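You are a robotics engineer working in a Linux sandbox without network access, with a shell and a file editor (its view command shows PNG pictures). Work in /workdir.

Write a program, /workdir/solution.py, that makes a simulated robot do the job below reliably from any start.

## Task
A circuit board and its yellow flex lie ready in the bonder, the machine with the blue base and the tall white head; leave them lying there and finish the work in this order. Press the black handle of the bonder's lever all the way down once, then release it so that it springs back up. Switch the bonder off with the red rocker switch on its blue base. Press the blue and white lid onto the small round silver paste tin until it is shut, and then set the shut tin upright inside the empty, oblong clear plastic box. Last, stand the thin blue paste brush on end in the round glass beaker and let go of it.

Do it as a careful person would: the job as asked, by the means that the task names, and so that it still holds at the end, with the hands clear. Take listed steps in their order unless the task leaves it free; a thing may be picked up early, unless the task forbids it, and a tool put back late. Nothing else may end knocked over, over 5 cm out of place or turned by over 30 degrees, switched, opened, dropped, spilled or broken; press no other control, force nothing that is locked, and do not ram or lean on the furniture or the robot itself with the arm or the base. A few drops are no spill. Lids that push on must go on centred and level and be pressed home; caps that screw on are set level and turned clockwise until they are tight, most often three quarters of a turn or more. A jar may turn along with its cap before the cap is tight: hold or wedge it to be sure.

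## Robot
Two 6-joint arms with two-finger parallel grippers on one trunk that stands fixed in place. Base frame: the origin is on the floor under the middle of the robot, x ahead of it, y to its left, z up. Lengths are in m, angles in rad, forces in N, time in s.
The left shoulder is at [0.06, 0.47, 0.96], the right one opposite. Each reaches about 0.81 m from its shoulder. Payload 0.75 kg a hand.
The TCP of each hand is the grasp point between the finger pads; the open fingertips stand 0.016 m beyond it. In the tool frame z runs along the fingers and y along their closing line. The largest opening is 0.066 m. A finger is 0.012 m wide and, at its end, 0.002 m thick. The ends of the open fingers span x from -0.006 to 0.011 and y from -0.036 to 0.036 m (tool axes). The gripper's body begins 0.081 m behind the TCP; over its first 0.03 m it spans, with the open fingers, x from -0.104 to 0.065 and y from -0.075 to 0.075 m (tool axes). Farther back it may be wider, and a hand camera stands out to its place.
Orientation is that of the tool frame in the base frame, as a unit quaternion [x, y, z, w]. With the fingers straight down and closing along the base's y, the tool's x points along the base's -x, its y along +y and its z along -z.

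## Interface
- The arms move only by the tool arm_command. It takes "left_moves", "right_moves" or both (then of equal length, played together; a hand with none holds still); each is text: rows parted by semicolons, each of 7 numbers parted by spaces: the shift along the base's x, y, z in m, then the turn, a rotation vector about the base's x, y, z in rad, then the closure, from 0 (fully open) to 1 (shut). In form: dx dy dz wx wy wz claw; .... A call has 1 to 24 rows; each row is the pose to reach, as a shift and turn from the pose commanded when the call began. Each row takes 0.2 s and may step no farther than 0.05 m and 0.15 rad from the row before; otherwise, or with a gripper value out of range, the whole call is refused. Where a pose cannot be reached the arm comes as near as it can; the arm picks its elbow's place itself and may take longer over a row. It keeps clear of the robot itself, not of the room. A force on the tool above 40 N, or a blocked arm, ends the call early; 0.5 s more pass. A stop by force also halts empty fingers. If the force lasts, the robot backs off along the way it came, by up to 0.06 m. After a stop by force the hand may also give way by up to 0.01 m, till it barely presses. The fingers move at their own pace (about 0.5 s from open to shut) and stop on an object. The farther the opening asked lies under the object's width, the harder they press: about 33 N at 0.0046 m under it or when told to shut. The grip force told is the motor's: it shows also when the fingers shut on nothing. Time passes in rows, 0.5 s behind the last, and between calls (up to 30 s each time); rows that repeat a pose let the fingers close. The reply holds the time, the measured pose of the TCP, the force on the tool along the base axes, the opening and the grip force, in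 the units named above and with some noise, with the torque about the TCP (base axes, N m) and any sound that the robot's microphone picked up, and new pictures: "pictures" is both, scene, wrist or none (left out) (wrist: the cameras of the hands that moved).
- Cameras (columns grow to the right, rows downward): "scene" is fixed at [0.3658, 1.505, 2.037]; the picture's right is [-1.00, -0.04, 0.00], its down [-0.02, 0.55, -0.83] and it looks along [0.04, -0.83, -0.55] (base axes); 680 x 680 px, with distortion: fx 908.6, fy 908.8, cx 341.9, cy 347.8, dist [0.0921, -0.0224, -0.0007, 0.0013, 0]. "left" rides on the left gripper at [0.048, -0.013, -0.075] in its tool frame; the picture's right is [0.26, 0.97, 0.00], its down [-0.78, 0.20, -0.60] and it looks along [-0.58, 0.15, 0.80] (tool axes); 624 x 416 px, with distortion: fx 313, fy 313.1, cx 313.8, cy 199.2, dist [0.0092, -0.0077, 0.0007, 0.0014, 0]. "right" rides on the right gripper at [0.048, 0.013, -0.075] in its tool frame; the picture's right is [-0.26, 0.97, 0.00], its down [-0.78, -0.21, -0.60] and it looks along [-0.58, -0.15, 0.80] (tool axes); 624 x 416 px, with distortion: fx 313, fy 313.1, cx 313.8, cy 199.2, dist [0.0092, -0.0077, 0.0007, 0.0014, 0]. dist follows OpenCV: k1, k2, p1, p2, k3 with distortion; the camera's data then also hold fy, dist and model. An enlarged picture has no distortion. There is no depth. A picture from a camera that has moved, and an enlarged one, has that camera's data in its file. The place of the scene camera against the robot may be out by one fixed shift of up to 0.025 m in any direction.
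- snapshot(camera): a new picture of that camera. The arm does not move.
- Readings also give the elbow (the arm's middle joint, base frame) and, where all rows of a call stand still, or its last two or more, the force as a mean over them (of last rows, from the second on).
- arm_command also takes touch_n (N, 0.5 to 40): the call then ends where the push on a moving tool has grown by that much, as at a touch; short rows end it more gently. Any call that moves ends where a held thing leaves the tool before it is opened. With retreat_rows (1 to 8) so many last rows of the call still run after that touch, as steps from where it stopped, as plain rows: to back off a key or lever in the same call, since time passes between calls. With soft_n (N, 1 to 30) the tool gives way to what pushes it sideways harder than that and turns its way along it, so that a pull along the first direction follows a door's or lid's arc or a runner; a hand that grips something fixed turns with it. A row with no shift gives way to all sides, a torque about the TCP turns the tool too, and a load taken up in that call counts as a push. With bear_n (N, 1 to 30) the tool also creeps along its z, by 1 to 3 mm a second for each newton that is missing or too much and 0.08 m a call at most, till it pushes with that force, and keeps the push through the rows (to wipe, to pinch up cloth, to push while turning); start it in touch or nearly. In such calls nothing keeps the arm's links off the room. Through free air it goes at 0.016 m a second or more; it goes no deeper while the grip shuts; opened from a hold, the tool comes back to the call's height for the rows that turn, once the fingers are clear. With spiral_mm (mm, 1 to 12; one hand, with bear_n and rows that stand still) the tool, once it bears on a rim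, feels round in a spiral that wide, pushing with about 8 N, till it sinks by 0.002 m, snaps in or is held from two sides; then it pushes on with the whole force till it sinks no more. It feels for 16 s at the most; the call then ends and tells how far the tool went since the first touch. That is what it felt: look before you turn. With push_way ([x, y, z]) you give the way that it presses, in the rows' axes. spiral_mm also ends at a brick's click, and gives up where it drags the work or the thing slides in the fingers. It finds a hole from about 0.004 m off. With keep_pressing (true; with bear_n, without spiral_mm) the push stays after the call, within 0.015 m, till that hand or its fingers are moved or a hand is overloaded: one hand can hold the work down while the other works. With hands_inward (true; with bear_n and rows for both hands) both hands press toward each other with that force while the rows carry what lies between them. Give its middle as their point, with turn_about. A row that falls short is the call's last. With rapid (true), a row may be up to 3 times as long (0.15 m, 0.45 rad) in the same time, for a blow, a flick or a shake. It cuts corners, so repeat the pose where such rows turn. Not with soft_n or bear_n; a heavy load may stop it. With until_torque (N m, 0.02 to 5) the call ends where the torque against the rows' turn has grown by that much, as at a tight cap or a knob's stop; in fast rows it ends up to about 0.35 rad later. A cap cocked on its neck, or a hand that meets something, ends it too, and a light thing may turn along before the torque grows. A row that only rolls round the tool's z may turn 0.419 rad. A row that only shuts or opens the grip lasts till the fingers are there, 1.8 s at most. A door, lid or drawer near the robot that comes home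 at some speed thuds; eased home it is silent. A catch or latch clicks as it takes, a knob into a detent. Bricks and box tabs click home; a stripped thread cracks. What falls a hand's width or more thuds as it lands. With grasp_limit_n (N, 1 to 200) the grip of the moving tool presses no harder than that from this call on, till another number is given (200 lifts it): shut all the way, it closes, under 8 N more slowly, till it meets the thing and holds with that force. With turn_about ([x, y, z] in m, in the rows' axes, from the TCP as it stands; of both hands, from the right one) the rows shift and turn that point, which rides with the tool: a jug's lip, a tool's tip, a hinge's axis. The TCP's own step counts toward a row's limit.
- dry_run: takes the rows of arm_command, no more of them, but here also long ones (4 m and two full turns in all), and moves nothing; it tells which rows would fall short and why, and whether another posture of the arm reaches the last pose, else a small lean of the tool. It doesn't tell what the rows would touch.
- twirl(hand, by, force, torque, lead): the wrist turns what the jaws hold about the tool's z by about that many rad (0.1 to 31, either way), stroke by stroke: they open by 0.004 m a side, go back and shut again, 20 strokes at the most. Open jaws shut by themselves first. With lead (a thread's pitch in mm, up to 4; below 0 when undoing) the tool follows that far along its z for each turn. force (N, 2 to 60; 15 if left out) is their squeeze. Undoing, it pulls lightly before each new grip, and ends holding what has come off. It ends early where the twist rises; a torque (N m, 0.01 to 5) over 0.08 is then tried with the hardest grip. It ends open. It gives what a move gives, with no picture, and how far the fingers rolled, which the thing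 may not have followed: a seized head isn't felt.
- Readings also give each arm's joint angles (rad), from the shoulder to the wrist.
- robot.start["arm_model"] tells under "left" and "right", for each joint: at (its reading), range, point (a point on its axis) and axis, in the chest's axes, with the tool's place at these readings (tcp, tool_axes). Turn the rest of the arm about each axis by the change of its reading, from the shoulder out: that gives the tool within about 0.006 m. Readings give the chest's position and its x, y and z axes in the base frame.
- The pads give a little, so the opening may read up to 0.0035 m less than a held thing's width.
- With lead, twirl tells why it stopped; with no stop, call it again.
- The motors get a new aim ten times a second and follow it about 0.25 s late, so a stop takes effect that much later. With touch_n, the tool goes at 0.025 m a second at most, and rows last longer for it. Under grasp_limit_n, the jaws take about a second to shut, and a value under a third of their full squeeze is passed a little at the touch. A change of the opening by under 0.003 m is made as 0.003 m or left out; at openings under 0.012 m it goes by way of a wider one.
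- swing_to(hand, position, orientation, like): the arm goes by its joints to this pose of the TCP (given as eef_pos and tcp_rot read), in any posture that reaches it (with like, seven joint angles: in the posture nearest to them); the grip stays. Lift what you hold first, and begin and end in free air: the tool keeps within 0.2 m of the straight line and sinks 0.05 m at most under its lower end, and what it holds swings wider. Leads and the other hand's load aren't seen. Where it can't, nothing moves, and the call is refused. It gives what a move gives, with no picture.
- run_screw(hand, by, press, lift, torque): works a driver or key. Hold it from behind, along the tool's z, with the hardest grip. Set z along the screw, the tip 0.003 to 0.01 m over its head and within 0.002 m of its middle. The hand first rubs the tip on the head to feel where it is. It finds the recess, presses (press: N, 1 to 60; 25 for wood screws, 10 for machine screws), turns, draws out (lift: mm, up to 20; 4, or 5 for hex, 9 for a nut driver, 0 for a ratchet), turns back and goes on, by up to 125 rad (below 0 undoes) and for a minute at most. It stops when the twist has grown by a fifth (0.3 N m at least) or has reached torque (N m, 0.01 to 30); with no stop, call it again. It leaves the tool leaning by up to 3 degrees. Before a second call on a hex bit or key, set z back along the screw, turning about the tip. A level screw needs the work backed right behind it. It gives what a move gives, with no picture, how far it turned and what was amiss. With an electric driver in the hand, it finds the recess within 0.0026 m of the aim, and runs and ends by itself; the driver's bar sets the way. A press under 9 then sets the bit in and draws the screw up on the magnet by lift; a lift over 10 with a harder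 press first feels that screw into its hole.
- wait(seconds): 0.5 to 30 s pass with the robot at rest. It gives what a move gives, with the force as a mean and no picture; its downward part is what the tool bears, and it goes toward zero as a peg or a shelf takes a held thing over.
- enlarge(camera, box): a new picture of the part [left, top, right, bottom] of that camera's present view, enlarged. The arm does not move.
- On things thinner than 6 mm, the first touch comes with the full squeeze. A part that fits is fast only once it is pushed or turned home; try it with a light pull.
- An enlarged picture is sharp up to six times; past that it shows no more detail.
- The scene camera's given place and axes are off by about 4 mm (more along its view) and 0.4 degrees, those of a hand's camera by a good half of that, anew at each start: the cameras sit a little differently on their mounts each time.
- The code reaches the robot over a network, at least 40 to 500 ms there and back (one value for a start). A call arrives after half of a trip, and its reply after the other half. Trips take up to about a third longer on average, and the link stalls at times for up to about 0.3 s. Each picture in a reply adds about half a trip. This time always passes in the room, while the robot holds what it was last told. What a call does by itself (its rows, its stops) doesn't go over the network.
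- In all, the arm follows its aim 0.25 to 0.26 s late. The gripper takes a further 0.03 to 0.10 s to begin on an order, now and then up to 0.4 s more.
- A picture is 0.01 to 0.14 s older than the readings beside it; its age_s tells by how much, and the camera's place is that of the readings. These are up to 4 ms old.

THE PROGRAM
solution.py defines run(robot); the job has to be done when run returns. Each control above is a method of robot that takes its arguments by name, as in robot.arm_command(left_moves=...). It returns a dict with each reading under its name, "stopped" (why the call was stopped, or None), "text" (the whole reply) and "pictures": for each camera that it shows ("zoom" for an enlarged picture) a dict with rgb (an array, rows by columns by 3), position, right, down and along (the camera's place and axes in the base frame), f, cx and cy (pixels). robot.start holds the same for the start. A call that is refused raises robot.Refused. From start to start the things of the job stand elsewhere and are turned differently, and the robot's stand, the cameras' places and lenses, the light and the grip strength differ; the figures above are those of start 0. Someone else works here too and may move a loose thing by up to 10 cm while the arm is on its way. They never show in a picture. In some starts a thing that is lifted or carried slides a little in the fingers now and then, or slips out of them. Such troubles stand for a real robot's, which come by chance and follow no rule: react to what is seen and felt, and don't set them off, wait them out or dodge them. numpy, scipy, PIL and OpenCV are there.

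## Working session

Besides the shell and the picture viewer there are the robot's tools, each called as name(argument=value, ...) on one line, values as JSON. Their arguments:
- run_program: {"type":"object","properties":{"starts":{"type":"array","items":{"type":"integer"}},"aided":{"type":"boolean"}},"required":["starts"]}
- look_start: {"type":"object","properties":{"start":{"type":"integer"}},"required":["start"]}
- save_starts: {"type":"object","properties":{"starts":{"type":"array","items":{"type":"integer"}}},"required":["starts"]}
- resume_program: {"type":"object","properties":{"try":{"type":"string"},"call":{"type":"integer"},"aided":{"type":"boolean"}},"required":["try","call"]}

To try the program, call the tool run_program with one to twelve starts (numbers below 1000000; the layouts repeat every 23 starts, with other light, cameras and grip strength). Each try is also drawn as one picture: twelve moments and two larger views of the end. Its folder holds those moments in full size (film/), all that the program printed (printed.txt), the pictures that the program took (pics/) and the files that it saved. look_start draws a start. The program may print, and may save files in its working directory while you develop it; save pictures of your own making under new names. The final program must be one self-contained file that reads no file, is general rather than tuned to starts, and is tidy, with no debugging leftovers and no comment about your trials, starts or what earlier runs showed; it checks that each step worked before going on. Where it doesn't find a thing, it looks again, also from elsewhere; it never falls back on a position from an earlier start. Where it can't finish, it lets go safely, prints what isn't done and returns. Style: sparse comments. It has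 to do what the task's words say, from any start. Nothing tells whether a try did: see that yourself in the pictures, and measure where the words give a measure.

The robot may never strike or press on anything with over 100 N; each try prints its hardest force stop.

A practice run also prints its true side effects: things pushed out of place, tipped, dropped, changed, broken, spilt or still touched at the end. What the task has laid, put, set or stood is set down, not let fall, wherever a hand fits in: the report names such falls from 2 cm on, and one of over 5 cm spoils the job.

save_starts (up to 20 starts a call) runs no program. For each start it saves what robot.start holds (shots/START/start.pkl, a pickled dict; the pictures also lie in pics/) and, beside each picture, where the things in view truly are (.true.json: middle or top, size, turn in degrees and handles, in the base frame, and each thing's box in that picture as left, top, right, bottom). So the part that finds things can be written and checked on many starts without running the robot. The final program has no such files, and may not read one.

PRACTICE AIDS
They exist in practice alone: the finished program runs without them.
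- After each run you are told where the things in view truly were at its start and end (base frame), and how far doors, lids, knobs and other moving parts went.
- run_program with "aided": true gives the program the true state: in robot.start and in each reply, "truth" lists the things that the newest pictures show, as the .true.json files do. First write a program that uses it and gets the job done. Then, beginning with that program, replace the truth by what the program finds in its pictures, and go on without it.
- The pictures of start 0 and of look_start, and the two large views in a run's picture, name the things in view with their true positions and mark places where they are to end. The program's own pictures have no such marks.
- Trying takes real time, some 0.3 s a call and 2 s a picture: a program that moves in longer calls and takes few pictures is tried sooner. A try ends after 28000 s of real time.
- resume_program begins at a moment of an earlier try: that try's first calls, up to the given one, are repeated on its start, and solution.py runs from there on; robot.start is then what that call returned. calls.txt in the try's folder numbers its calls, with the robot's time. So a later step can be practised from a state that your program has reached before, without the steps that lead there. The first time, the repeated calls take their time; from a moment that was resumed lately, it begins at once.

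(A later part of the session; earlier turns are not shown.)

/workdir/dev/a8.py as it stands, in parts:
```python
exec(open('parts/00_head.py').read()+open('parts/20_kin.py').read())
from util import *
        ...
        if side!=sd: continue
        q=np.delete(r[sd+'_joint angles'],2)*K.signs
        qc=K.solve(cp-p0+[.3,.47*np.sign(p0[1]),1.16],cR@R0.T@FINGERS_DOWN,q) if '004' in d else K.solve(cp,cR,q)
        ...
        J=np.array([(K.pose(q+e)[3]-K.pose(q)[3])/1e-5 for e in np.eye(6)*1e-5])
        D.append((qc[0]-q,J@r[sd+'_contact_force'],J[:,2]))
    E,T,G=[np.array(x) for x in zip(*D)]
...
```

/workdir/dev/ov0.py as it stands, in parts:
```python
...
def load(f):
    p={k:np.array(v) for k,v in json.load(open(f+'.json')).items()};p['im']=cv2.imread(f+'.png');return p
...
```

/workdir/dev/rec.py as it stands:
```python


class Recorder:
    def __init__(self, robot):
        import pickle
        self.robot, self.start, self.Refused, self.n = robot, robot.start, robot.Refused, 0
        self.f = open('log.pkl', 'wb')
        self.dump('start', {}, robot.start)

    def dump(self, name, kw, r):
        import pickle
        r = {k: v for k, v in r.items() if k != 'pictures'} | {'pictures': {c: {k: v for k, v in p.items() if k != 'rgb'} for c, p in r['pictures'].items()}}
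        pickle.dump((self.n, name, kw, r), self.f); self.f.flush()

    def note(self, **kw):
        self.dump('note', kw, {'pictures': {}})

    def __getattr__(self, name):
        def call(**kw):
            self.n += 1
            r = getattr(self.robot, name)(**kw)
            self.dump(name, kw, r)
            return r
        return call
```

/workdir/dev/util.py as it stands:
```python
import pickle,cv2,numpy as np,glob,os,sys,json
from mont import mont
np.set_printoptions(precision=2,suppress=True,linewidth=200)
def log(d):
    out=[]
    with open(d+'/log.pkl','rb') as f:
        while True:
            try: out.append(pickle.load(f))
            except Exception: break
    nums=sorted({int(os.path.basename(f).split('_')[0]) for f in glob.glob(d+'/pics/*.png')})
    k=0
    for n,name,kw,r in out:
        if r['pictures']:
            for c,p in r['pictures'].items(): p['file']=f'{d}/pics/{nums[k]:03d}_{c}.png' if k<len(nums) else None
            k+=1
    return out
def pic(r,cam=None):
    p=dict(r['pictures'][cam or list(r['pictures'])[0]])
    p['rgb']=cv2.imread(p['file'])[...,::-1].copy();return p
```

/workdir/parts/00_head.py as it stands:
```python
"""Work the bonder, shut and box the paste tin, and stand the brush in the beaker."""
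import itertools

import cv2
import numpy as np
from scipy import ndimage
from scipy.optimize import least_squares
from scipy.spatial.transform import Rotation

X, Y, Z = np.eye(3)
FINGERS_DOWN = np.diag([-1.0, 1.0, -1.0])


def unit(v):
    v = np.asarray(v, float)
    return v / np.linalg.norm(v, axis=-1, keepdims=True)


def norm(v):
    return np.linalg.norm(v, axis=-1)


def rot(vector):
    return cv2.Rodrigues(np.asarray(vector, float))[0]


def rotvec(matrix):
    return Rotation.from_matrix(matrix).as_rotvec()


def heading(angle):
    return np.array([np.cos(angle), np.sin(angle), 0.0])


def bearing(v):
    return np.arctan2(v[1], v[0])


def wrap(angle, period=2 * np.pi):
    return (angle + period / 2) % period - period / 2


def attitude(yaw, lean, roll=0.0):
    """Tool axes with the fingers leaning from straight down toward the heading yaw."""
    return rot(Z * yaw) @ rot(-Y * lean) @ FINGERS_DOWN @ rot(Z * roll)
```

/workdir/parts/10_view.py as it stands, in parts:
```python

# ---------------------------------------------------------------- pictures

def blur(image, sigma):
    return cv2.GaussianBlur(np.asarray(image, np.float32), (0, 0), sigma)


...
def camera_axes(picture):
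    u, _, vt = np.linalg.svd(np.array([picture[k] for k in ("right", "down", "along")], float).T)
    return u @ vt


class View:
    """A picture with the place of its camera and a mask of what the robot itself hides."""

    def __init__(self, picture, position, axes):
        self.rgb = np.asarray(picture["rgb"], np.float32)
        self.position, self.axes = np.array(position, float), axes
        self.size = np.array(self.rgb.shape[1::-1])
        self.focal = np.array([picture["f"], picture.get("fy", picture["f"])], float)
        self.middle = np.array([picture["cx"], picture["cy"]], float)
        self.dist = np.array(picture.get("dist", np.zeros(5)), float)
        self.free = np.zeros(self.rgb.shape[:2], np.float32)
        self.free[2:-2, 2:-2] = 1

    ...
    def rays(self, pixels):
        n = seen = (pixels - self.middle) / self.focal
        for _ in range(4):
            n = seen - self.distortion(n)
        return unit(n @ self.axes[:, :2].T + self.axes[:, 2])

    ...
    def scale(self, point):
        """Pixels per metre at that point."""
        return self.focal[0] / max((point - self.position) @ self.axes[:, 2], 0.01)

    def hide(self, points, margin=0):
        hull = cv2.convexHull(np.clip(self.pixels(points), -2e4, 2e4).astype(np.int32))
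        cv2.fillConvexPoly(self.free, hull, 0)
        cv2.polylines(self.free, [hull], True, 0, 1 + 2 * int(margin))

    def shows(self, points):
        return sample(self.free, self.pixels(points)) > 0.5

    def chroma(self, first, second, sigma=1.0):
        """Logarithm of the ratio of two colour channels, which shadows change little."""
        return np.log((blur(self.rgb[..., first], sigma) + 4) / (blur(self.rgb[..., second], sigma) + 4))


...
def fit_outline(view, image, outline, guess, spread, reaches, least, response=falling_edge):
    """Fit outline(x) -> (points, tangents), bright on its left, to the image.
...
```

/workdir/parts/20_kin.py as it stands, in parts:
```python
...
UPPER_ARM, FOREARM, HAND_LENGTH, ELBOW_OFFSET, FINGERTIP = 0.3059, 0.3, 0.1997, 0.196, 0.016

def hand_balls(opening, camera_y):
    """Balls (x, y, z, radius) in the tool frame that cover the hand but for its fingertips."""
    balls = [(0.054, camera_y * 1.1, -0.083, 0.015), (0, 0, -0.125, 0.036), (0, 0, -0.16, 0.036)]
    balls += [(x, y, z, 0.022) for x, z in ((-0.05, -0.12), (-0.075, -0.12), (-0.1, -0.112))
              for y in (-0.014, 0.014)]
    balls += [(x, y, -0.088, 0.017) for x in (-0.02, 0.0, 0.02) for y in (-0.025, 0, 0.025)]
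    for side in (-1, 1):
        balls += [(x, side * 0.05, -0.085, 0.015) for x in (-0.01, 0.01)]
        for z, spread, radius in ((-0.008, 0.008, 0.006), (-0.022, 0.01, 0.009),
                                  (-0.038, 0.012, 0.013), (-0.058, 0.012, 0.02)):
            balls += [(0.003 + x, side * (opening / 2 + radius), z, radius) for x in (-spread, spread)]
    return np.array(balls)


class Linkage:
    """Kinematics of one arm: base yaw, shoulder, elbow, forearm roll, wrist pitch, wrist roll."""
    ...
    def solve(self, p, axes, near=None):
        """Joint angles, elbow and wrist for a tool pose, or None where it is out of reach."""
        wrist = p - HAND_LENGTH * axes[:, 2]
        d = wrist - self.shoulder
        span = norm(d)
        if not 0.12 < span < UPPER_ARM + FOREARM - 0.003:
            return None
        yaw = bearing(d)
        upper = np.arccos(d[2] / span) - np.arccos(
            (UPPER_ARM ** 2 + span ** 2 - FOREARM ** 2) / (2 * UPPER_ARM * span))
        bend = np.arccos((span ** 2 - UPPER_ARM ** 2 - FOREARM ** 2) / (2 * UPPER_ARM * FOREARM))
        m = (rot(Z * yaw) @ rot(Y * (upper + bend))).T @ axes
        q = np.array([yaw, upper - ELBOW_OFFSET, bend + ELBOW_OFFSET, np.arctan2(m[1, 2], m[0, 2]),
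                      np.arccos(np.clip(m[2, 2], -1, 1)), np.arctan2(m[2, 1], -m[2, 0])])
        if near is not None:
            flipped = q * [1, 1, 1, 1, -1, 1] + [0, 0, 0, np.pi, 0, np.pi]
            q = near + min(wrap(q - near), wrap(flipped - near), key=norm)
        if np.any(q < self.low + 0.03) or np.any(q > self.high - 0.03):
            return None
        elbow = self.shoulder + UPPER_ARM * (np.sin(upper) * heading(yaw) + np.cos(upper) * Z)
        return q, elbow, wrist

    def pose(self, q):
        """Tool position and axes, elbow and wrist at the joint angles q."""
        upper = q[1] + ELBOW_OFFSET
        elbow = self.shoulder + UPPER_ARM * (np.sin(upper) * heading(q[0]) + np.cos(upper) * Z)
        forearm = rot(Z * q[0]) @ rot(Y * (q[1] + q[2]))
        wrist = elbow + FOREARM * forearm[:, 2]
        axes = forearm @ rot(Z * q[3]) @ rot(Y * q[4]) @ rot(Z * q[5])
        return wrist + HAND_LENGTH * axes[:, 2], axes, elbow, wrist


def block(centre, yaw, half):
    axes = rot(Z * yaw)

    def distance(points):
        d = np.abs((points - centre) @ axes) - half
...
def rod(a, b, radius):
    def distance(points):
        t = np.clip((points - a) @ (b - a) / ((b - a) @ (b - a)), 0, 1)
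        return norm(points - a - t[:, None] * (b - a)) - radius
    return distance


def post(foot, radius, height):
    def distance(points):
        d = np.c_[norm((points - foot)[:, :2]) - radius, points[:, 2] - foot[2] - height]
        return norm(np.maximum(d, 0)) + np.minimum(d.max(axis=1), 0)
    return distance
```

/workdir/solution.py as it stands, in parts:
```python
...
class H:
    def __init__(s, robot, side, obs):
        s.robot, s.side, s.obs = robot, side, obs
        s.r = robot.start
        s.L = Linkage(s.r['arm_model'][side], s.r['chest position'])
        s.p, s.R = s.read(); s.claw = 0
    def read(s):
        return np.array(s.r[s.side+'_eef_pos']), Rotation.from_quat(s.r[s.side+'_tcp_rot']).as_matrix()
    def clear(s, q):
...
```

```bash
cd /workdir; cat > parts/30_hand.py <<'E'


# ---------------------------------------------------------------- one arm and its camera

OPEN = 0.066
PAD = np.array([0.0045, 0.0, 0.0])
FINGER = np.array([[0.0203, 0.0237, -0.04], [0.0092, -0.0004, 0.0154],
                   [-0.0007, -0.0007, 0.0147], [-0.0194, 0.0042, -0.04]])
KNUCKLE = np.array([[x, y, z] for x in (0.031, -0.025) for y in (0, 0.028) for z in (-0.036, -0.065)])
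STIFFNESS = np.array([250.0, 145.0, 250.0, 80.0, 60.0, 15.0])


class Trouble(Exception):
    """A move or a step did not go as meant."""


class Hand:
    """An arm with its gripper and camera. Poses are true ones, as far as the calibration knows."""

    def __init__(self, robot, side):
        start = robot.start
        self.robot, self.side = robot, side
        self.told = Linkage(start["arm_model"][side], start["chest position"])
        self.arm = Linkage(start["arm_model"][side], start["chest position"])
        self.offsets = np.zeros(6)
        self.learnt_lag = np.zeros((2, 6))
        self.claw = 0.0
        self.read(start)
        self.home = self.angles
        self.aim = self.told.pose(self.angles + 0.3 * self.lag(self.angles, np.zeros(6)))[:2]
        axes = Rotation.from_quat(start[side + "_tcp_rot"]).as_matrix()
        picture = start["pictures"][side]
        self.told_lens = axes.T @ (picture["position"] - np.array(start[side + "_eef_pos"]))
        self.lens, self.lens_axes = self.told_lens, axes.T @ camera_axes(picture)

    @property
    def q(self):
        return self.angles + self.offsets

    @property
    def p(self):
        return self.arm.pose(self.q)[0]

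    @property
    def axes(self):
        return self.arm.pose(self.q)[1]

    def read(self, reply):
        angles = np.delete(reply[self.side + "_joint angles"], 2) * self.told.signs
        miss = reply[self.side + "_eef_pos"] - self.told.pose(angles)[0]
        jacobian = self.told.jacobian(angles)
        self.angles = angles + jacobian.T @ np.linalg.solve(jacobian @ jacobian.T + 1e-3 * np.eye(3), miss)
        self.opening = reply[self.side + "_opening"]
        self.force = np.array(reply.get(self.side + "_mean force", reply[self.side + "_contact_force"]))

    def lag(self, angles, way):
        """How far the command must lie off a joint that rests (0) or moves either way (-1, 1)."""
        _, _, elbow, wrist = self.told.pose(angles)
        reach, forearm = norm((wrist - self.told.shoulder)[:2]), norm((wrist - elbow)[:2])
        sag = np.array([0, -0.034 * reach, -0.023 * forearm, 0, 0, 0])
        friction = np.array([0.002, 0.008 + 0.02 * reach, 0.009, 0.002, 0.003, 0.003])
        back, forth = self.learnt_lag
        return sag + way * friction + (back + forth) / 2 + way * (forth - back) / 2

    def send(self, path, **options):
        """Command a list of joint readings, cut into rows. Tells whether it ran to its end."""
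        poses = [self.aim]
        for angles in path:
            (p0, axes0), (p1, axes1) = poses[-1], self.told.pose(angles)[:2]
            turn = rotvec(axes1 @ axes0.T)
            count = int(max(norm(p1 - p0) / 0.048, norm(turn) / 0.145)) + 1
            poses += [(p0 + (p1 - p0) * k / count, rot(turn * k / count) @ axes0) for k in range(1, count + 1)]
        for first in range(1, len(poses), 24):
            if not self.send_poses(poses[first:first + 24], **options):
                return False
        return True

    def send_poses(self, poses, **options):
        rows = [np.r_[p - self.aim[0], rotvec(axes @ self.aim[1].T), self.claw] for p, axes in poses]
        text = ";".join(" ".join(f"{value:.6f}" for value in row) for row in rows)
        reply = self.robot.arm_command(**{self.side + "_moves": text}, **options)
        self.read(reply)
        self.aim = poses[-1]
        if reply["stopped"]:
            torque = self.told.jacobian(self.angles, -HAND_LENGTH * Z).T @ self.force
            self.aim = self.told.pose(self.angles + self.lag(self.angles, np.zeros(6)) - torque / STIFFNESS)[:2]
        return not reply["stopped"]

    def follow(self, path, free=True):
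        """Move through joint angles, leading each joint by its friction, and come to rest."""
        last, way, commands = self.angles, np.zeros(6), []
        for angles in np.array(path) - self.offsets:
            moved = np.abs(angles - last) > 0.001
            way, last = np.where(moved, np.sign(angles - last), way), np.where(moved, angles, last)
            commands.append(angles + self.lag(angles, way))
        if not self.send(commands + commands[-1:] * 2 + [angles + self.lag(angles, 0 * way)]):
            raise Trouble(f"the {self.side} arm was stopped by a force")
        if free:
            short = 0.6 * np.clip(angles - self.angles, -0.02, 0.02)
            self.learnt_lag += np.array([way < 0, way > 0]) * short * 0.7 + short * 0.3
            self.learnt_lag = np.clip(self.learnt_lag, -0.04, 0.04)

    def solve(self, p, axes):
        q = self.arm.solve(p, axes, self.q)
        if q is None:
            raise Trouble(f"a pose is out of the {self.side} arm's reach")
        return q

    def line(self, p, axes, step=0.012, free=True):
        p0, axes0 = self.p, self.axes
        turn = rotvec(axes @ axes0.T)
        count = int(max(norm(p - p0) / step, norm(turn) / 0.1)) + 1
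        self.follow([self.solve(p0 + (p - p0) * t, rot(turn * t) @ axes0)
                     for t in np.arange(1, count + 1) / count], free)

    def settle(self, p, axes, within=0.001, step=0.012):
        for _ in range(7):
            if norm((self.p - p) * [1, 1, 0.6]) < within and norm(rotvec(self.axes @ axes.T)) < 0.015:
                return
            self.line(p, axes, step)

    def grip(self, opening, **options):
        self.claw = float(np.clip(1 - opening / OPEN, 0, 1))
        if not self.send_poses([self.aim] * 3, **options):
            raise Trouble(f"the {self.side} fingers were stopped by a force")

    def push(self, q, forces, point, **options):
        """Command the strain at which the posture q bears with each of the forces in turn."""
        angles = q - self.offsets
        rest, jacobian = angles + self.lag(angles, np.zeros(6)), self.arm.jacobian(q, point)
        return self.send([rest + jacobian.T @ force / STIFFNESS for force in forces], **options)

    def picture_angles(self, picture):
        axes = camera_axes(picture) @ self.lens_axes.T
        angles = self.told.solve(picture["position"] - axes @ self.told_lens, axes, self.angles)
        return self.angles if angles is None else angles

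    def view(self, picture, opening=None):
        p, axes = self.arm.pose(self.picture_angles(picture) + self.offsets)[:2]
        view = View(picture, p + axes @ self.lens, axes @ self.lens_axes)
        spread = Y * (self.opening if opening is None else opening) / 2
        for part, side in itertools.product((FINGER, KNUCKLE), (-1, 1)):
            view.hide(p + ((part + spread) * [1, side, 1]) @ axes.T, 0.0015 * view.scale(p))
        return view

    def snapshot(self):
        return self.robot.snapshot(camera=self.side)["pictures"][self.side]

    def calibrate_lens(self, pictures):
        """Place the camera against the open fingers by their outline."""
        points, tangents = [], []
        for side in (-1, 1):
            corners = (FINGER + Y * OPEN / 2) * [1, side, 1]
            for a, b, span in zip(corners, corners[1:], ((0.35, 0.95, 20), (0.2, 0.8, 10), (0.05, 0.8, 20))):
                points += [a + t * (b - a) for t in np.linspace(*span)]
                tangents += [side * unit(b - a)] * span[2]
        points, tangents, shifts = np.array(points), np.array(tangents), []
        for picture in pictures:
            view = View(picture, self.told_lens, self.lens_axes)
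            x, confirmed, _ = fit_outline(
                view, -np.sqrt(blur(view.rgb[..., 1], 0.7) + 25), lambda y: (points @ rot(y[3:]).T + y[:3], tangents),
                np.zeros(6), np.repeat([0.002, 0.003], 3), (22, 9, 4), 0.4)
            if confirmed > 0.75:
                shifts.append(x[:3] + np.cross(x[3:], FINGERTIP * Z))
        if shifts:
            self.lens = self.told_lens - np.median(shifts, axis=0)

    def calibrate_joints(self, pictures):
        """Find the joints' reading offsets from how the room moves between the pictures."""
        angles = np.array([self.picture_angles(picture) for picture in pictures])
        first, second, first_rays, second_rays = matched_rays([self.view(p, OPEN) for p in pictures])
        spread = np.r_[0.001, 0.008, 0.012, 0.05, 0.05, 0.05, np.full(angles.size, 0.0006)]

        def residuals(x, slack):
            poses = [self.told.pose(a) for a in angles + x[:6] + x[6:].reshape(-1, 6)]
            places = np.array([p + axes @ self.lens for p, axes, _, _ in poses])
            turns = np.array([axes @ self.lens_axes for _, axes, _, _ in poses])
            a = np.einsum("nij,nj->ni", turns[first], first_rays)
            b = np.einsum("nij,nj->ni", turns[second], second_rays)
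            base = places[second] - places[first]
            na, nb = np.cross(base, a), np.cross(base, b)
            miss = np.sum(na * b, axis=1) / np.hypot(norm(na), norm(nb)) / slack
            return np.r_[np.sign(miss) * np.sqrt(np.log1p(miss ** 2)), x / spread]

        x = np.zeros(len(spread))
        for slack in (0.02, 0.005, 0.0015):
            fit = least_squares(residuals, x, args=(slack,), x_scale=spread, max_nfev=12)
            x = fit.x
        agreeing = np.sum(np.abs(fit.fun[:len(first)]) < 1)
        self.offsets = x[:6]
        drift = self.told.pose(self.home + self.offsets)[0] - self.told.pose(self.home)[0]
        self.arm.shoulder = self.told.shoulder - drift
        return agreeing


def matched_rays(views):
    """Pairs of rays (camera axes) on which two of the views see the same feature."""
    sift, matcher, features = cv2.SIFT_create(600, contrastThreshold=0.015), cv2.BFMatcher(), []
    for view in views:
        mask = cv2.erode(view.free.astype(np.uint8), np.ones((11, 11), np.uint8))
        keys, marks = sift.detectAndCompute(view.rgb.mean(axis=2).astype(np.uint8), mask)
        sharp = [i for i, key in enumerate(keys) if key.size < 12]
        pixels = np.array([keys[i].pt for i in sharp]).reshape(-1, 2) - 0.25
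        features.append((view.rays(pixels) @ view.axes, marks[sharp] if len(sharp) > 8 else None))
    pairs = []
    for i, j in itertools.combinations(range(len(views)), 2):
        (rays_i, marks_i), (rays_j, marks_j) = features[i], features[j]
        if marks_i is None or marks_j is None or norm(views[i].position - views[j].position) < 0.02:
            continue
        base = unit(views[j].position - views[i].position)
        for best, other in matcher.knnMatch(marks_i, marks_j, k=2):
            a, b = rays_i[best.queryIdx], rays_j[best.trainIdx]
            if best.distance < 0.7 * other.distance and abs(
                    np.linalg.det([base, views[i].axes @ a, views[j].axes @ b])) < 0.1:
                pairs.append((i, j, a, b))
    if len(pairs) < 30:
        raise Trouble("a hand camera sees too little to be calibrated")
    return map(np.array, zip(*pairs))
E
python3 - <<'E'
s=open('parts/20_kin.py').read()
s=s.replace('''        elbow = self.shoulder + UPPER_ARM * (np.sin(upper) * heading(yaw) + np.cos(upper) * Z)
        return q, elbow, wrist
''','''        return q
''').replace("Joint angles, elbow and wrist for a tool pose","Joint angles for a tool pose")
s=s.replace('''        return wrist + HAND_LENGTH * axes[:, 2], axes, elbow, wrist
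''','''        return wrist + HAND_LENGTH * axes[:, 2], axes, elbow, wrist

    def jacobian(self, q, point=(0, 0, 0)):
        """Shift of a point of the tool for a turn of each joint."""
        places = [p + axes @ point for p, axes, _, _ in map(self.pose, [q, *(q + 1e-5 * np.eye(6))])]
        return (np.array(places[1:]) - places[0]).T / 1e-5
''')
open('parts/20_kin.py','w').write(s)
E
cat > dev/exp3.py <<'E'

TOUR=[(0.0,-0.10,-0.08,0,0),(0.02,0.0,-0.12,0.1,0.2),(-0.05,-0.07,-0.02,-0.5,0.1),(0.02,0.06,-0.05,0.0,-0.1),(0.02,-0.12,-0.10,0.5,0),(0.01,-0.2,-0.11,-0.2,0.1),(0.02,-0.3,-0.12,-0.1,0),(0.03,-0.38,-0.12,-0.4,0.25)]
def tour(h):
    pics=[h.robot.start['pictures'][h.side]];m=1 if h.side=='left' else -1;p0=h.p
    for x,y,z,yaw,lean in TOUR:
        h.line(p0+[x,y*m,z],attitude(yaw*m,lean),.03);pics.append(h.snapshot())
    h.calibrate_lens(pics);n=h.calibrate_joints(pics)
    print(h.side,n,np.degrees(h.offsets).round(2),((h.lens-h.told_lens)*1000).round(1))
    return p0
def run(robot):
    robot=Recorder(robot)
    r=Hand(robot,'right');p0=tour(r);r.line(p0,FINGERS_DOWN,.03)
    h=Hand(robot,'left');tour(h)
    rng=np.random.default_rng(0)
    for p,R in (([.42,-.02,.98],attitude(-.85,.6)),([.36,.2,1.0],attitude(-.4,.0))):
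        h.line(np.array(p),R,.03)
        for k in range(8):
            t=p+rng.normal(size=3)*(.004 if k%2 else .015);es=[]
            for i in range(4): h.line(t,R);es.append((h.p-t)*1000)
            robot.note(settle=es,lag=h.learnt_lag.copy())
    h.grip(0)
    for p,R in (([.40,.0,.87],attitude(-.95,.5)),([.31,.10,.87],attitude(-.3,.0))):
        p=np.array(p);h.line(p+Z*.1,R);h.settle(p+Z*.01,R);h.line(p-Z*.012,R,.004,free=False);q=h.q
        for F in (0,5,10,15,20,25,20,10,0):
            ok=h.push(q,[-Z*F]*4,Z*.016);robot.note(F=F,dq=h.q-q,force=h.force,p=h.p,ok=ok,q=q,J=h.arm.jacobian(q,Z*.016))
            if F in (0,25): h.snapshot()
        h.line(p+Z*.1,R)
E
cat parts/00_head.py parts/10_view.py parts/20_kin.py parts/30_hand.py dev/rec.py dev/exp3.py > solution.py
cat > dev/a9.py <<'E'
from util import *
np.set_printoptions(precision=1)
for n,name,kw,r in log(sorted(glob.glob('runs/*'))[-1]):
    if 'settle' in kw: print(*kw['settle'],(kw['lag'][:,:3]*1000).round().ravel())
    if 'F' in kw: print(kw['F'],kw['ok'],kw['force'],kw['p']*1000,kw['dq']*1000)
E
```

```text
(no output)
```

run_program(starts=[6], aided=true)

```text
start 6: the program ran to its end; ended at 233 s after 140 calls; force stops 0; side effects: bonder lever was not taken as far as it goes; picture: runs/006_start6/film.png
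truly, at the start (base frame, m): bonder lever middle [0.538, 0.215, 1.205], turned to -0.0 degrees (shut 0.0, open 62.0); bonder heater switch middle [0.525, 0.49, 0.906], turned to 9.0 degrees (shut -9.0, open 9.0); bonding paste tin middle [0.38, 0.121, 0.858], turned 169.0 degrees; chip box top [0.352, 0.273, 0.854], turned -128.0 degrees; paste brush middle [0.375, -0.072, 0.855], turned 2.0 degrees; lab beaker middle [0.364, -0.177, 0.897], turned -167.0 degrees; lidded parts box middle [0.352, 0.273, 0.88], turned -128.0 degrees; heat tape roll middle [0.34, 0.66, 0.855], turned -90.0 degrees; bonder head middle [0.61, 0.3, 1.021], slid to 0.0 (shut 0.0, open 0.043); test button middle [0.556, -0.375, 0.894], slid to -0.0 (shut 0.0, open 0.003); hot bar middle [0.61, 0.3, 0.976], slid to -0.0 (shut 0.0, open 0.003); driver flex middle [0.592, 0.313, 0.913], turned -90.0 degrees; preheater dial middle [0.511, -0.7, 0.884], turned to 0.0 degrees (shut 0.0, open 270.0); middle of the flex middle [0.592, 0.3, 0.913], turned to 0.0 degrees (shut 0.0, open 80.0); curled end of the flex middle [0.592, 0.287, 0.915], turned to 1.3 degrees (shut 0.0, open 80.0); clear tape roll middle [0.34, 0.78, 0.856], turned -90.0 degrees
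truly, at the end (base frame, m): bonder lever middle [0.538, 0.215, 1.205], turned to -0.0 degrees (shut 0.0, open 62.0); bonder heater switch middle [0.525, 0.49, 0.906], turned to 9.0 degrees (shut -9.0, open 9.0); bonding paste tin middle [0.362, 0.03, 0.858], turned 156.0 degrees; chip box top [0.352, 0.273, 0.854], turned -128.0 degrees; paste brush middle [0.375, -0.072, 0.855], turned 2.0 degrees; lab beaker middle [0.364, -0.177, 0.897], turned -167.0 degrees; lidded parts box middle [0.352, 0.273, 0.88], turned -128.0 degrees; paste tin lid middle [0.46, 0.01, 0.854], turned -90.0 degrees; curled end of the flex middle [0.592, 0.287, 0.915], turned to 1.3 degrees (shut 0.0, open 80.0); middle of the flex middle [0.592, 0.3, 0.913], turned to 0.0 degrees (shut 0.0, open 80.0); driver flex middle [0.592, 0.313, 0.913], turned -90.0 degrees; hot bar middle [0.61, 0.3, 0.976], slid to -0.0 (shut 0.0, open 0.003); bonder head middle [0.61, 0.3, 1.021], slid to 0.0 (shut 0.0, open 0.043); SB-3227 source board middle [0.618, 0.3, 0.913], turned -90.0 degrees; test button middle [0.556, -0.375, 0.894], slid to -0.0 (shut 0.0, open 0.003); bonder middle [0.633, 0.3, 1.03], turned -90.0 degrees
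truly, parts that move: bonder lever turns from 0 (shut) to 62 (open) degrees: -0 at the start, -0 to -0 on the way, -0 at the end; bonder heater switch turns from -9 (shut) to 9 (open) degrees: 9 at the start, 9 to 9 on the way, 9 at the end; bonder head slides from 0 (shut) to 43 (open) mm: 0 at the start, 0 to 0 on the way, 0 at the end; test button slides from 0 (shut) to 3 (open) mm: -0 at the start, -0 to -0 on the way, -0 at the end; hot bar slides from 0 (shut) to 3 (open) mm: -0 at the start, -0 to -0 on the way, -0 at the end; preheater dial turns from 0 (shut) to 270 (open) degrees: 0 at the start, 0 to 0 on the way, 0 at the end; middle of the flex turns from 0 (shut) to 80 (open) degrees: 0 at the start, 0 to 0 on the way, 0 at the end; curled end of the flex turns from 0 (shut) to 80 (open) degrees: 1.3 at the start, 1.3 to 1.3 on the way, 1.3 at the end
right 217 [ 0.   -0.81  0.18  0.65  0.22 -3.92] [ 1.3 -1.2  1.6]
left 407 [-0.   -0.35  0.25  1.82 -3.41 -2.33] [-3.3  1.2  2. ]
```

```bash
cd /workdir; python3 dev/a9.py
```

```text
[-0.1  0.5 -2.2] [ 0.9  0.1 -1.3] [ 0.3  0.8 -0.8] [ 0.5  0.4 -0.4] [ 1.  4. -5.  2. -2. -4.]
[-0.   1.1 -2.5] [-0.7  1.2 -1.2] [-0.1  0.1  1.6] [ 0.5  0.8 -2.2] [ -0.   5. -11.   1.   1. -15.]
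[ 1.5 -0.9  2.3] [ 0.6 -0.1 -0.7] [-0.6  0.4 -1.2] [-0.1 -0.1 -0.9] [-1.  1. -8.  1. -2. -7.]
[ 0.1 -0.7 -2.9] [ 0.1 -0.2 -2. ] [-0.1  0.5 -3.7] [-0.4 -0.  -0.8] [  0.  -4. -18.   1.  -3. -10.]
[ 0.4  1.6 -0.2] [-0.6 -0.8  1.3] [-1.1  0.1 -0.7] [ 2.6 -1.3  5.1] [ -0.  -3. -12.   0.  -2.  -8.]
[-0.6  0.6  3.3] [-0.   0.8  0.8] [0.6 0.1 0.6] [-0.6 -0.4  0.6] [-0. -2. -9.  0.  2. -8.]
[ 0.1 -0.3 -4. ] [-0.1 -0.4 -0.4] [-0.2 -0.2 -0.4] [ 0.2 -0.2  1.4] [ -0.  -5. -10.   0.   1.  -8.]
[-1.4  0.5  2.2] [ 1.1 -0.9 -1. ] [-0.1  0.2 -1.5] [0.1 0.4 0.9] [  1.  -4. -10.   0.   2. -10.]
[1.4 0.5 3.1] [ 0.  -0.4 -0.3] [-0.3 -1.8  0.1] [-0.2  1.1  0. ] [ 2.  3. -7.  3.  5. -8.]
[ 0.5  0.  -1.6] [ 0.7 -1.3  1.9] [-0.   0.6  0.9] [0.2 0.9 1.2] [ 2.  3. -2.  2.  7. -9.]
[ 0.2 -1.6 -0.7] [-0.5 -0.1  0.5] [0.1 0.4 0.3] [0.1 0.4 0.4] [ 5.  0. -1.  4.  6. -5.]
[ 0.6 -0.5 -1.7] [-0.   0.8 -0.2] [-0.7 -0.1 -0.1] [ 0.2 -0.9 -0. ] [ 3. -1. -1.  3.  3. -5.]
[ 0.6  0.  -0.1] [-0.2  0.6  0.3] [0.1 0.4 0.4] [ 0.3  0.5 -0.6] [ 3. -1. -1.  3.  3. -5.]
[ 0.7 -0.6  0.2] [ 0.8 -0.5  0.2] [-0.1  0.1 -1.4] [ 0.5 -0.5 -0.1] [ 3. -2.  1.  3.  2. -5.]
[ 0.  -0.8  0.3] [-1.3  1.1 -1.9] [-0.1  0.1  0.3] [0.1 0.2 0.4] [ 3. -1. -0.  3.  3. -9.]
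[0.5 0.3 2.9] [-0.1 -0.7  1. ] [ 0.4 -0.6  1.1] [-0.1 -0.2  1. ] [ 2.  2.  2.  3.  4. -2.]
0 True [ 4.6 -5.5 -0.6] [401.2  -1.4 871. ] [ 0.4 -0.1  1.6 -1.9 -4.2  1. ]
5 True [ 11.5 -14.9   6.2] [401.3  -1.1 871.1] [ 0.1 -1.8  5.   2.  -8.8 -2. ]
10 True [  7.6 -10.4  10.9] [401.4  -0.9 871.1] [  0.4  -2.5   6.7   2.1 -10.8  -2. ]
15 True [ 0.6 -1.8 14.8] [401.8  -0.9 871.2] [ 2.3 -2.   5.5 -5.  -9.7 10. ]
20 True [ 0.8 -1.4 21.1] [401.9  -0.6 871.3] [ 3.1 -1.9  4.4 -7.  -7.2 10. ]
25 True [ 5.7 -7.6 28.6] [402.1  -0.5 871.3] [ 2.1 -1.8  3.9  0.  -6.5  3. ]
20 True [ 1.9 -4.5 21.1] [401.9  -0.7 871.3] [ 2.3 -1.6  3.5 -3.  -6.   5. ]
10 True [ 4.4 -5.4  9.8] [401.5  -0.9 871.2] [ 0.  -1.4  3.4  5.  -6.  -4. ]
0 True [ 3.5 -5.2 -1.2] [401.3  -1.2 871.1] [ 0.7 -1.1  3.3 -1.9 -6.2  1. ]
0 True [ 2.4 -3.8  0.2] [308.9 100.2 867.7] [-0.   0.1 -0.1 -0.   0.9  0. ]
5 True [-0.6  2.   2.1] [309.2 100.4 867.7] [-0.3 -0.   0.   2.9  1.  -3. ]
10 True [ 2.6 -2.  12.3] [309.3 100.5 867.7] [-0.  -0.   0.1  3.   1.1 -3. ]
15 True [ 3.1 -2.5 19.5] [309.4 100.4 867.8] [-0.7 -0.4  0.2  4.7  0.3 -3. ]
20 True [ 5.1 -5.4 28.2] [309.6 100.5 867.9] [-0.2 -0.6  0.1  4.9  0.3 -3. ]
25 True [ 6.3 -6.8 35.7] [309.7 100.6 867.9] [ 0.3 -1.   0.8  4.3 -0.5 -3. ]
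20 True [ 0.1  1.5 25.2] [309.6 100.5 867.9] [ 0.1 -0.9  0.7  4.2 -0.5 -3. ]
10 True [-2.1  3.7  8.6] [309.3 100.4 867.8] [-0.1 -0.4  0.3  2.9  0.4 -3. ]
0 True [ 0.7 -0.3 -1.6] [309.2 100.2 867.8] [ 0.4 -0.2 -0.1  0.3  0.  -2. ]
```

```bash
cd /workdir; python3 - <<'E'
s=open('parts/20_kin.py').read()
s=s.replace('''that cover the hand but for its fingertips."""''','''that cover the hand; the fingertips come last."""''')
s=s.replace('''    return np.array(balls)
''','''    return np.array(balls + [(0.0045, side * (opening / 2 + 0.002), 0.009, 0.006) for side in (-1, 1)])
''')
open('parts/20_kin.py','w').write(s)
s=open('parts/30_hand.py').read()
s=s.replace('''        self.claw = 0.0
''','''        self.claw, self.load = 0.0, NO_LOAD
''').replace('''STIFFNESS =''','''NO_LOAD = np.zeros((0, 4))
STIFFNESS =''')
open('parts/30_hand.py','w').write(s)
E
cat > parts/05_sizes.py <<'E'


# ---------------------------------------------------------------- sizes of the things

LID_RADIUS, LID_HEIGHT, LABEL_RADIUS = 0.028, 0.009, 0.02305
TIN_RADIUS, TIN_HEIGHT, SHUT_HEIGHT = 0.0246, 0.016, 0.018
BOX_HALF, BOX_HEIGHT, BOX_FLOOR = np.array([0.081, 0.045]), 0.061, 0.003
BEAKER_RADIUS, BEAKER_HEIGHT, BEAKER_FLOOR = 0.035, 0.095, 0.005
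BRUSH_LENGTH, BRUSH_RADIUS = 0.225, 0.0045

# The bonder's parts, from its switch: x toward its back, y to the left, z up.
SWITCH_HEIGHT, BASE_FRONT = 0.056, -0.03
HANDLE, HANDLE_RADIUS = np.array([-0.045, -0.293, 0.339]), 0.015
PIVOT, LEVER_TRAVEL = np.array([0.105, -0.258, 0.234]), np.radians(62)
E
cat > parts/50_room.py <<'E'


# ---------------------------------------------------------------- free space

class Room:
    """What is known of the bench, and moves that keep clear of it."""

    def __init__(self, hands):
        self.hands = hands
        self.switch, self.yaw = None, 0.0
        self.things = {}

    @property
    def height(self):
        return self.switch[2] - SWITCH_HEIGHT

    def on_bonder(self, point):
        return self.switch + np.asarray(point) @ rot(Z * self.yaw).T

    def obstacles(self, hand, without=()):
        def fixed(low, high):
            return block(self.on_bonder(np.add(low, high) / 2), self.yaw, np.subtract(high, low) / 2)

        knob = HANDLE + Y * (PIVOT - HANDLE)
        shapes = {
            "base": [fixed((BASE_FRONT, -0.43, -0.06), (0.25, 0.05, 0.0))],
            "handle": [rod(self.on_bonder(HANDLE - 0.04 * Y), self.on_bonder(knob), HANDLE_RADIUS + 0.002)],
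            "machines": [rod(self.on_bonder(knob), self.on_bonder(PIVOT), 0.008),
                         fixed((0.035, -0.43, -0.06), (0.25, 0.05, 0.015)),
                         fixed((0.038, -0.25, 0.18), (0.25, -0.13, 0.305)),
                         fixed((0.065, -0.27, 0.0), (0.25, -0.14, 0.26)),
                         fixed((0.0, -0.9, -0.06), (0.25, -0.43, -0.005)),
                         fixed((-0.025, -1.3, -0.06), (0.25, -0.9, 0.03)),
                         fixed((0.12, -0.9, -0.06), (0.25, -0.43, 0.16)),
                         fixed((0.01, 0.1, -0.06), (0.25, 0.32, 0.36)),
                         fixed((0.1, -1.4, 0.42), (0.4, 0.4, 0.7))],
            "stand": [block(hand.told.shoulder * [0, 0, 1] - 0.25 * Z, 0, np.array([0.2, 0.65, 0.125]))]}
        for name, (place, yaw) in self.things.items():
            shapes[name] = [{
                "lid": lambda: post(place, LID_RADIUS, LID_HEIGHT),
                "tin": lambda: post(place, LID_RADIUS, SHUT_HEIGHT),
                "beaker": lambda: post(place, BEAKER_RADIUS + 0.004, BEAKER_HEIGHT),
                "box": lambda: block(place, yaw, np.r_[BOX_HALF, BOX_HEIGHT]),
                "brush": lambda: rod(*(place + np.outer([-0.5, 0.5], heading(yaw)) * BRUSH_LENGTH), 0.009),
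            }[name]()]
        for other in self.hands:
            shapes["stand"].append(post(other.arm.shoulder, 0.06, 0.03))
            if other is not hand:
                p, axes, elbow, wrist = other.arm.pose(other.q)
                shapes["other arm"] = [rod(other.arm.shoulder, elbow, 0.06), rod(elbow, wrist, 0.06), rod(wrist, p, 0.07),
                                       rod(wrist, p + axes @ [-0.1, 0, -0.11], 0.05)]
        return [shape for name, group in shapes.items() if name not in without for shape in group]

    def clearance(self, hand, q, shapes, opening=OPEN, working=False):
        """Least gap between the arm and the shapes. At work the fingertips and the load may be on the bench."""
        p, axes, elbow, wrist = hand.arm.pose(q)
        balls = np.vstack([hand_balls(opening, hand.told_lens[1]), NO_LOAD if working else hand.load])
        points = np.vstack([np.linspace(elbow, wrist, 8), p + balls[:, :3] @ axes.T])
        radii = np.r_[np.full(8, 0.045), balls[:, 3]]
        over_bench = points[:, 2] - radii - self.height
        fingers = np.r_[np.zeros(8, bool), balls[:, 2] > -0.03]
        bracket = np.r_[np.zeros(8, bool), balls[:, 0] < -0.06] & ~fingers
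        gaps = [(over_bench[~fingers] if working else over_bench).min(),
                2 * (rod(elbow, wrist, 0.022)(points[bracket]) - radii[bracket]).min(),
                (rod(hand.arm.shoulder, elbow, 0.04)(points[8:]) - radii[8:]).min()]
        return min(gaps + [(shape(points) - radii).min() for shape in shapes])

    def posture(self, hand, p, axes):
        """Joint angles for a pose that stay off the limits, the full stretch and the straight wrist."""
        q = hand.arm.solve(p, axes)
        if q is None or q[4] < 0.3 or q[2] < ELBOW_OFFSET + 0.42:
            return None
        angles = q - hand.offsets
        return q if min((angles - hand.arm.low).min(), (hand.arm.high - angles).min()) > 0.12 else None

    def route(self, hand, goal, without=()):
        shapes, start = self.obstacles(hand, without), hand.q
        opening = round(hand.opening, 2)

        def gap(q):
            return self.clearance(hand, q, shapes, opening)

        ends = [(hand.arm.pose(q)[0], gap(q) - 0.003) for q in (start, goal)]

        def clear(a, b):
            for q in np.linspace(a, b, int(np.abs((b - a) * [3, 3, 2, 1, 1, 1]).max() / 0.1) + 2):
                p = hand.arm.pose(q)[0]
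                if gap(q) < min(0.03, *(least + 0.1 * norm(p - end) for end, least in ends)):
                    return False
            return True

        def escapes(q):
            p, axes = hand.arm.pose(q)[:2]
            found = [self.posture(hand, p + up * Z - back * heading(q[0]), axes)
                     for up, back in ((0.05, 0.02), (0.1, 0.04), (0.03, 0.09), (0.1, 0.12), (0.17, 0.1))]
            found += [np.r_[q[0], -0.3, 1.75, wrist] for wrist in (q[3:], (0, 1.5, q[5]), (0, 1.5, 0))]
            return [q] + [via for via in found if via is not None and clear(q, via)]

        if clear(start, goal):
            return [start, goal]
        ways = [[start, a, b, goal] for a, b in itertools.product(escapes(start), escapes(goal))]
        for way in sorted(ways, key=lambda w: norm(np.diff(w, axis=0)).sum()):
            if clear(way[1], way[2]):
                return way
        raise Trouble(f"the {hand.side} arm finds no clear way")

    def travel(self, hand, goal, without=()):
        way, path = self.route(hand, goal, without), []
        for a, b in zip(way, way[1:]):
            poses = [hand.arm.pose(q) for q in np.linspace(a, b, 9)]
            rows = max(max(norm(t[0] - s[0]) / 0.032, norm(rotvec(t[1] @ s[1].T)) / 0.125)
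                       for s, t in zip(poses, poses[1:]))
            path += list(np.linspace(a, b, int(max(8 * rows, np.abs(b - a).max() / 0.15)) + 2)[1:]) + [b]
        hand.follow(path)

    def rate(self, hand, poses, shapes, opening=OPEN):
        """How well the arm can work at all of the poses; below 0 it can't."""
        worst = np.inf
        for p, axes in poses:
            q = self.posture(hand, p, axes)
            gap = -1 if q is None else self.clearance(hand, q, shapes, opening, working=True)
            if gap < 0.003:
                return -1
            worst = min(worst, min(gap / 0.025, 1) + min(q[2] - ELBOW_OFFSET, 0.8) + 0.4 * min(q[4], 0.7)
                        + 0.05 * (6 - abs(q[3]) - abs(q[5])))
        return worst

    def viewpoint(self, hand, points, distance, leans=(0.0, 0.25, 0.5), toward=None):
        """A posture near the present one from which the hand's camera sees the points from about that far."""
        sight, shapes, middle = hand.sight(), self.obstacles(hand), points.mean(axis=0)
        spots = np.array(list(itertools.product((0.2, 0.35, 0.5, 0.65, 0.8), (0.1, 0.2, 0.3, 0.5)))) * sight.size
        offsets = np.vstack([sight.position + sight.rays(spots) * distance * k for k in (1, 1.25, 1.6)])
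        radial, options = bearing(middle - hand.arm.shoulder), []
        toward = hand.q if toward is None else toward
        for axes in [hand.arm.pose(toward)[1]] + [attitude(radial + turn, lean) for lean in leans
                                                  for turn in np.arange(-4, 5) * 0.4]:
            places = middle - offsets @ axes.T
            shares = sight.shows((points - places[:, None]) @ axes).mean(axis=1)
            for p, offset, share in zip(places, offsets, shares):
                q = self.posture(hand, p, axes) if share > max(0.4, shares.max() - 0.25) else None
                if q is not None:
                    options.append((3 * (1 - share) + 0.5 * norm(offset - sight.position) / distance
                                    + 0.3 * norm((q - toward) * [2, 2, 1, 1, 1, 1]), q))
        for _, q in sorted(options, key=lambda option: option[0]):
            if self.clearance(hand, q, shapes, round(hand.opening, 2)) > min(0.035, distance / 8):
                return q
        raise Trouble(f"the {hand.side} camera finds no place to look from")
E
python3 - <<'E'
s=open('parts/30_hand.py').read()
a=s.index('    def view(self');b=s.index('    def calibrate_lens')
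s=s[:a]+'''    def sight(self, picture=None, opening=None):
        """The camera's view in the tool frame, with the fingers and the load masked."""
        view = View(picture or self.robot.start["pictures"][self.side], self.lens, self.lens_axes)
        spread, margin = Y * (self.opening if opening is None else opening) / 2, 0.0012 * view.scale(PAD)
        for part, side in itertools.product((FINGER, KNUCKLE), (-1, 1)):
            view.hide((part + spread) * [1, side, 1], margin)
        if len(self.load):
            view.hide(np.vstack([self.load[:, :3] + self.load[:, 3:] * way for way in (X, Y, Z, -X, -Y, -Z)]), margin)
        return view

    def view(self, picture, opening=None):
        p, axes = self.arm.pose(self.picture_angles(picture) + self.offsets)[:2]
        view = self.sight(picture, opening)
        view.position, view.axes = p + axes @ self.lens, axes @ self.lens_axes
        return view

    def snapshot(self):
        return self.robot.snapshot(camera=self.side)["pictures"][self.side]

    def look(self, points=None):
        """A new view, enlarged about the points if any are given."""
        if points is None:
            return self.view(self.snapshot())
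        box = self.sight().frame((points - self.p) @ self.axes)
        return self.view(self.robot.enlarge(camera=self.side, box=box)["pictures"]["zoom"])

'''+s[b:]
open('parts/30_hand.py','w').write(s)
s=open('parts/10_view.py').read()
s=s.replace('''    def chroma(''','''    def frame(self, points):
        """A box of the picture's shape that holds the points with some room to spare."""
        pixels = np.clip(self.pixels(points), 0, self.size)
        size = self.size * np.clip(((np.ptp(pixels, axis=0) * 1.15 + 24) / self.size).max(), 1 / 6, 1)
        corner = np.clip((pixels.min(axis=0) + pixels.max(axis=0) - size) / 2, 0, self.size - size)
        return [int(value) for value in np.r_[corner, corner + size]]

    def chroma(''')
open('parts/10_view.py','w').write(s)
s=open('parts/20_kin.py').read()
s=s.replace('def hand_balls','@functools.cache\ndef hand_balls')
open('parts/20_kin.py','w').write(s)
s=open('parts/00_head.py').read()
s=s.replace('import itertools','import functools\nimport itertools')
open('parts/00_head.py','w').write(s)
E
sed -n '1,/return p0/p' dev/exp3.py | grep -v print > dev/tour.py
cat > dev/exp4.py <<'E'
def ring(c,r,n=24):
    a=np.arange(n)*2*np.pi/n;return c+r*np.c_[np.cos(a),np.sin(a),0*a]
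def run(robot):
    robot=Recorder(robot)
    T={t['name']:t for t in robot.start['truth']}
    l,r=Hand(robot,'left'),Hand(robot,'right');room=Room([l,r]);room.switch=np.array(T['bonder heater switch']['centre'])
    for n,k in (('tin','bonding paste tin'),('box','lidded parts box'),('brush','paste brush'),('beaker','lab beaker')):
        room.things[n]=(np.r_[T[k]['centre'][:2],.85],np.radians(T[k]['yaw']))
    room.things['lid']=(room.on_bonder([-.065,-.48,-.056]),0)
    robot.note(things=room.things,switch=room.switch)
    p=robot.start['pictures']['scene'];sv=View(p,p['position'],camera_axes(p))
    for y in (-.7,-.45,-.15):
        robot.enlarge(camera='scene',box=sv.frame(room.on_bonder(list(itertools.product((-.27,0),(y-.17,y+.17),(-.056,.04))))))
    def look(h,name,pts):
        for P in (None,pts):
            v=h.look(P);robot.note(view=name,position=v.position,axes=v.axes,free=np.packbits(v.free>0))
    tour(l)
    hp=room.on_bonder(HANDLE);pv=room.on_bonder(PIVOT+Y*(HANDLE-PIVOT))
    pts=np.array([hp+a*Y*.05+b*Z*.02 for a in(-1,1) for b in (-1,1)])
    R=attitude(-.15,np.pi/2-.2)
    def tcp(t):
        return pv+rot(-Y*t)@(hp-pv)+Z*.015-Y*.008-R@np.array([.018-.003*t,0,-.028+.015*t])
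    room.travel(l,room.viewpoint(l,pts,.18,leans=(.6,.9,1.2),toward=room.posture(l,tcp(0)-X*.1,R)));look(l,'handle',pts)
    l.grip(0)
    room.travel(l,room.posture(l,tcp(0)+Z*.025-X*.06,R));l.settle(tcp(0)+Z*.015,R,.002);l.look()
    for t in np.r_[np.arange(0,1.3,.1),np.arange(1.1,-.3,-.2)]:
        tt=np.clip(t,0,1.08);q=l.solve(tcp(tt)-Z*.18*(t-tt),R);ok=l.push(q,[-Z*8]*2,np.array([.015,0,-.02]))
        robot.note(lever=t,ok=ok,err=l.p-tcp(tt),force=l.force)
        if abs(t-1.2)<.01: l.look();robot.snapshot(camera='scene')
    l.line(tcp(0)+Z*.025-X*.09,R)
    l.grip(OPEN)
    pts=ring(room.switch,.025);R=attitude(0,.15);tip=room.switch+[-.008,0,.004]-R@(PAD+Z*.016)
    room.travel(l,room.posture(l,tip-R@Z*.05,R));look(l,'switch',pts);l.grip(0);l.settle(tip+Z*.01,R);l.line(tip-Z*.002,R,free=False);q=l.q
    for F in (3,6,9,12):
        ok=l.push(q,[-Z*F]*3,Z*.016);robot.note(lever=F,ok=ok,err=l.p-tip,force=l.force)
    l.line(tip-R@Z*.05,R);l.grip(OPEN);look(l,'switch',pts)
    for h,n,rad,z,d in ((l,'box',.07,.06,.22),(l,'tin',.035,.016,.16),(l,'lid',.035,.01,.16),(r,'brush',.06,0,.2),(r,'beaker',.045,.095,.17)):
        if n=='brush': room.travel(l,l.home+l.offsets);tour(r)
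        pts=ring(room.things[n][0]+Z*z,rad)
        room.travel(h,room.viewpoint(h,pts,d));look(h,n,pts)
E
cat > dev/build.sh <<'E'
cd /workdir; cat parts/[0-5]*.py dev/rec.py "$@" > solution.py; python3 -c "import solution"
E
sh dev/build.sh dev/tour.py dev/exp4.py
cat > dev/a9.py <<'E'
from util import *
np.set_printoptions(precision=1)
for n,name,kw,r in log(sorted(glob.glob('runs/*'))[-1]):
    if name=='arm_command': last=r
    if 'lever' in kw: print(round(kw['lever'],2),kw['ok'],kw['force'],kw['err']*1000,[t['now'] for t in last['truth'] if t['name'] in('bonder lever','bonder heater switch')],[l for l in last['text'].split('\n') if not l.startswith(('left','right','chest','t:'))])
E
```

```text
(no output)
```

run_program(starts=[1], aided=true)

```text
start 1: the program ran to its end; ended at 192 s after 105 calls; force stops 0; side effects: none; picture: runs/007_start1/film.png
truly, at the start (base frame, m): bonder lever middle [0.638, 0.165, 1.205], turned to -0.0 degrees (shut 0.0, open 62.0); bonder heater switch middle [0.625, 0.44, 0.906], turned to 9.0 degrees (shut -9.0, open 9.0); bonding paste tin middle [0.465, 0.136, 0.858], turned 163.0 degrees; chip box top [0.472, 0.286, 0.854], turned -118.0 degrees; paste brush middle [0.425, -0.083, 0.855], turned 65.0 degrees; lab beaker middle [0.45, -0.282, 0.897], turned 64.0 degrees; heat tape roll middle [0.44, 0.61, 0.855], turned -90.0 degrees; lidded parts box middle [0.472, 0.286, 0.88], turned -118.0 degrees; clear tape roll middle [0.44, 0.73, 0.856], turned -90.0 degrees; curled end of the flex middle [0.562, 0.651, 0.851], turned to 1.3 degrees (shut 0.0, open 80.0); test button middle [0.656, -0.425, 0.894], slid to -0.0 (shut 0.0, open 0.003); middle of the flex middle [0.575, 0.65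, 0.85], turned to 0.0 degrees (shut 0.0, open 80.0)
truly, at the end (base frame, m): bonder lever middle [0.638, 0.165, 1.205], turned to -0.0 degrees (shut 0.0, open 62.0); bonder heater switch middle [0.625, 0.44, 0.906], turned to -9.0 degrees (shut -9.0, open 9.0); bonding paste tin middle [0.465, 0.136, 0.858], turned 163.0 degrees; chip box top [0.472, 0.286, 0.854], turned -118.0 degrees; paste brush middle [0.425, -0.083, 0.855], turned 65.0 degrees; lab beaker middle [0.45, -0.282, 0.897], turned 64.0 degrees; paste tin lid middle [0.56, -0.04, 0.854], turned -90.0 degrees; test button middle [0.656, -0.425, 0.894], slid to -0.0 (shut 0.0, open 0.003); board tester middle [0.705, -0.235, 0.885], turned -90.0 degrees; tester power switch middle [0.655, -0.035, 0.896], turned to -9.0 degrees (shut -9.0, open 9.0); lidded parts box middle [0.472, 0.286, 0.88], turned -118.0 degrees; tester lid middle [0.778, -0.235, 0.947], turned to 100.0 degrees (shut 0.0, open 100.0)
truly, parts that move: bonder lever turns from 0 (shut) to 62 (open) degrees: -0 at the start, -0 to 62 on the way, -0 at the end; bonder heater switch turns from -9 (shut) to 9 (open) degrees: 9 at the start, -9 to 9 on the way, -9 at the end; curled end of the flex turns from 0 (shut) to 80 (open) degrees: 1.3 at the start, 1.3 to 1.3 on the way, 1.3 at the end; test button slides from 0 (shut) to 3 (open) mm: -0 at the start, -0 to -0 on the way, -0 at the end; middle of the flex turns from 0 (shut) to 80 (open) degrees: 0 at the start, 0 to 0 on the way, 0 at the end; bonder head slides from 0 (shut) to 43 (open) mm: 0 at the start, 0 to 43 on the way, 0 at the end; curled end of the flex turns from 0 (shut) to 80 (open) degrees: 1.3 at the start, 1.3 to 1.3 on the way, 1.3 at the end; curled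 end of the flex turns from 0 (shut) to 80 (open) degrees: 1.3 at the start, 1.3 to 1.3 on the way, 1.3 at the end
```

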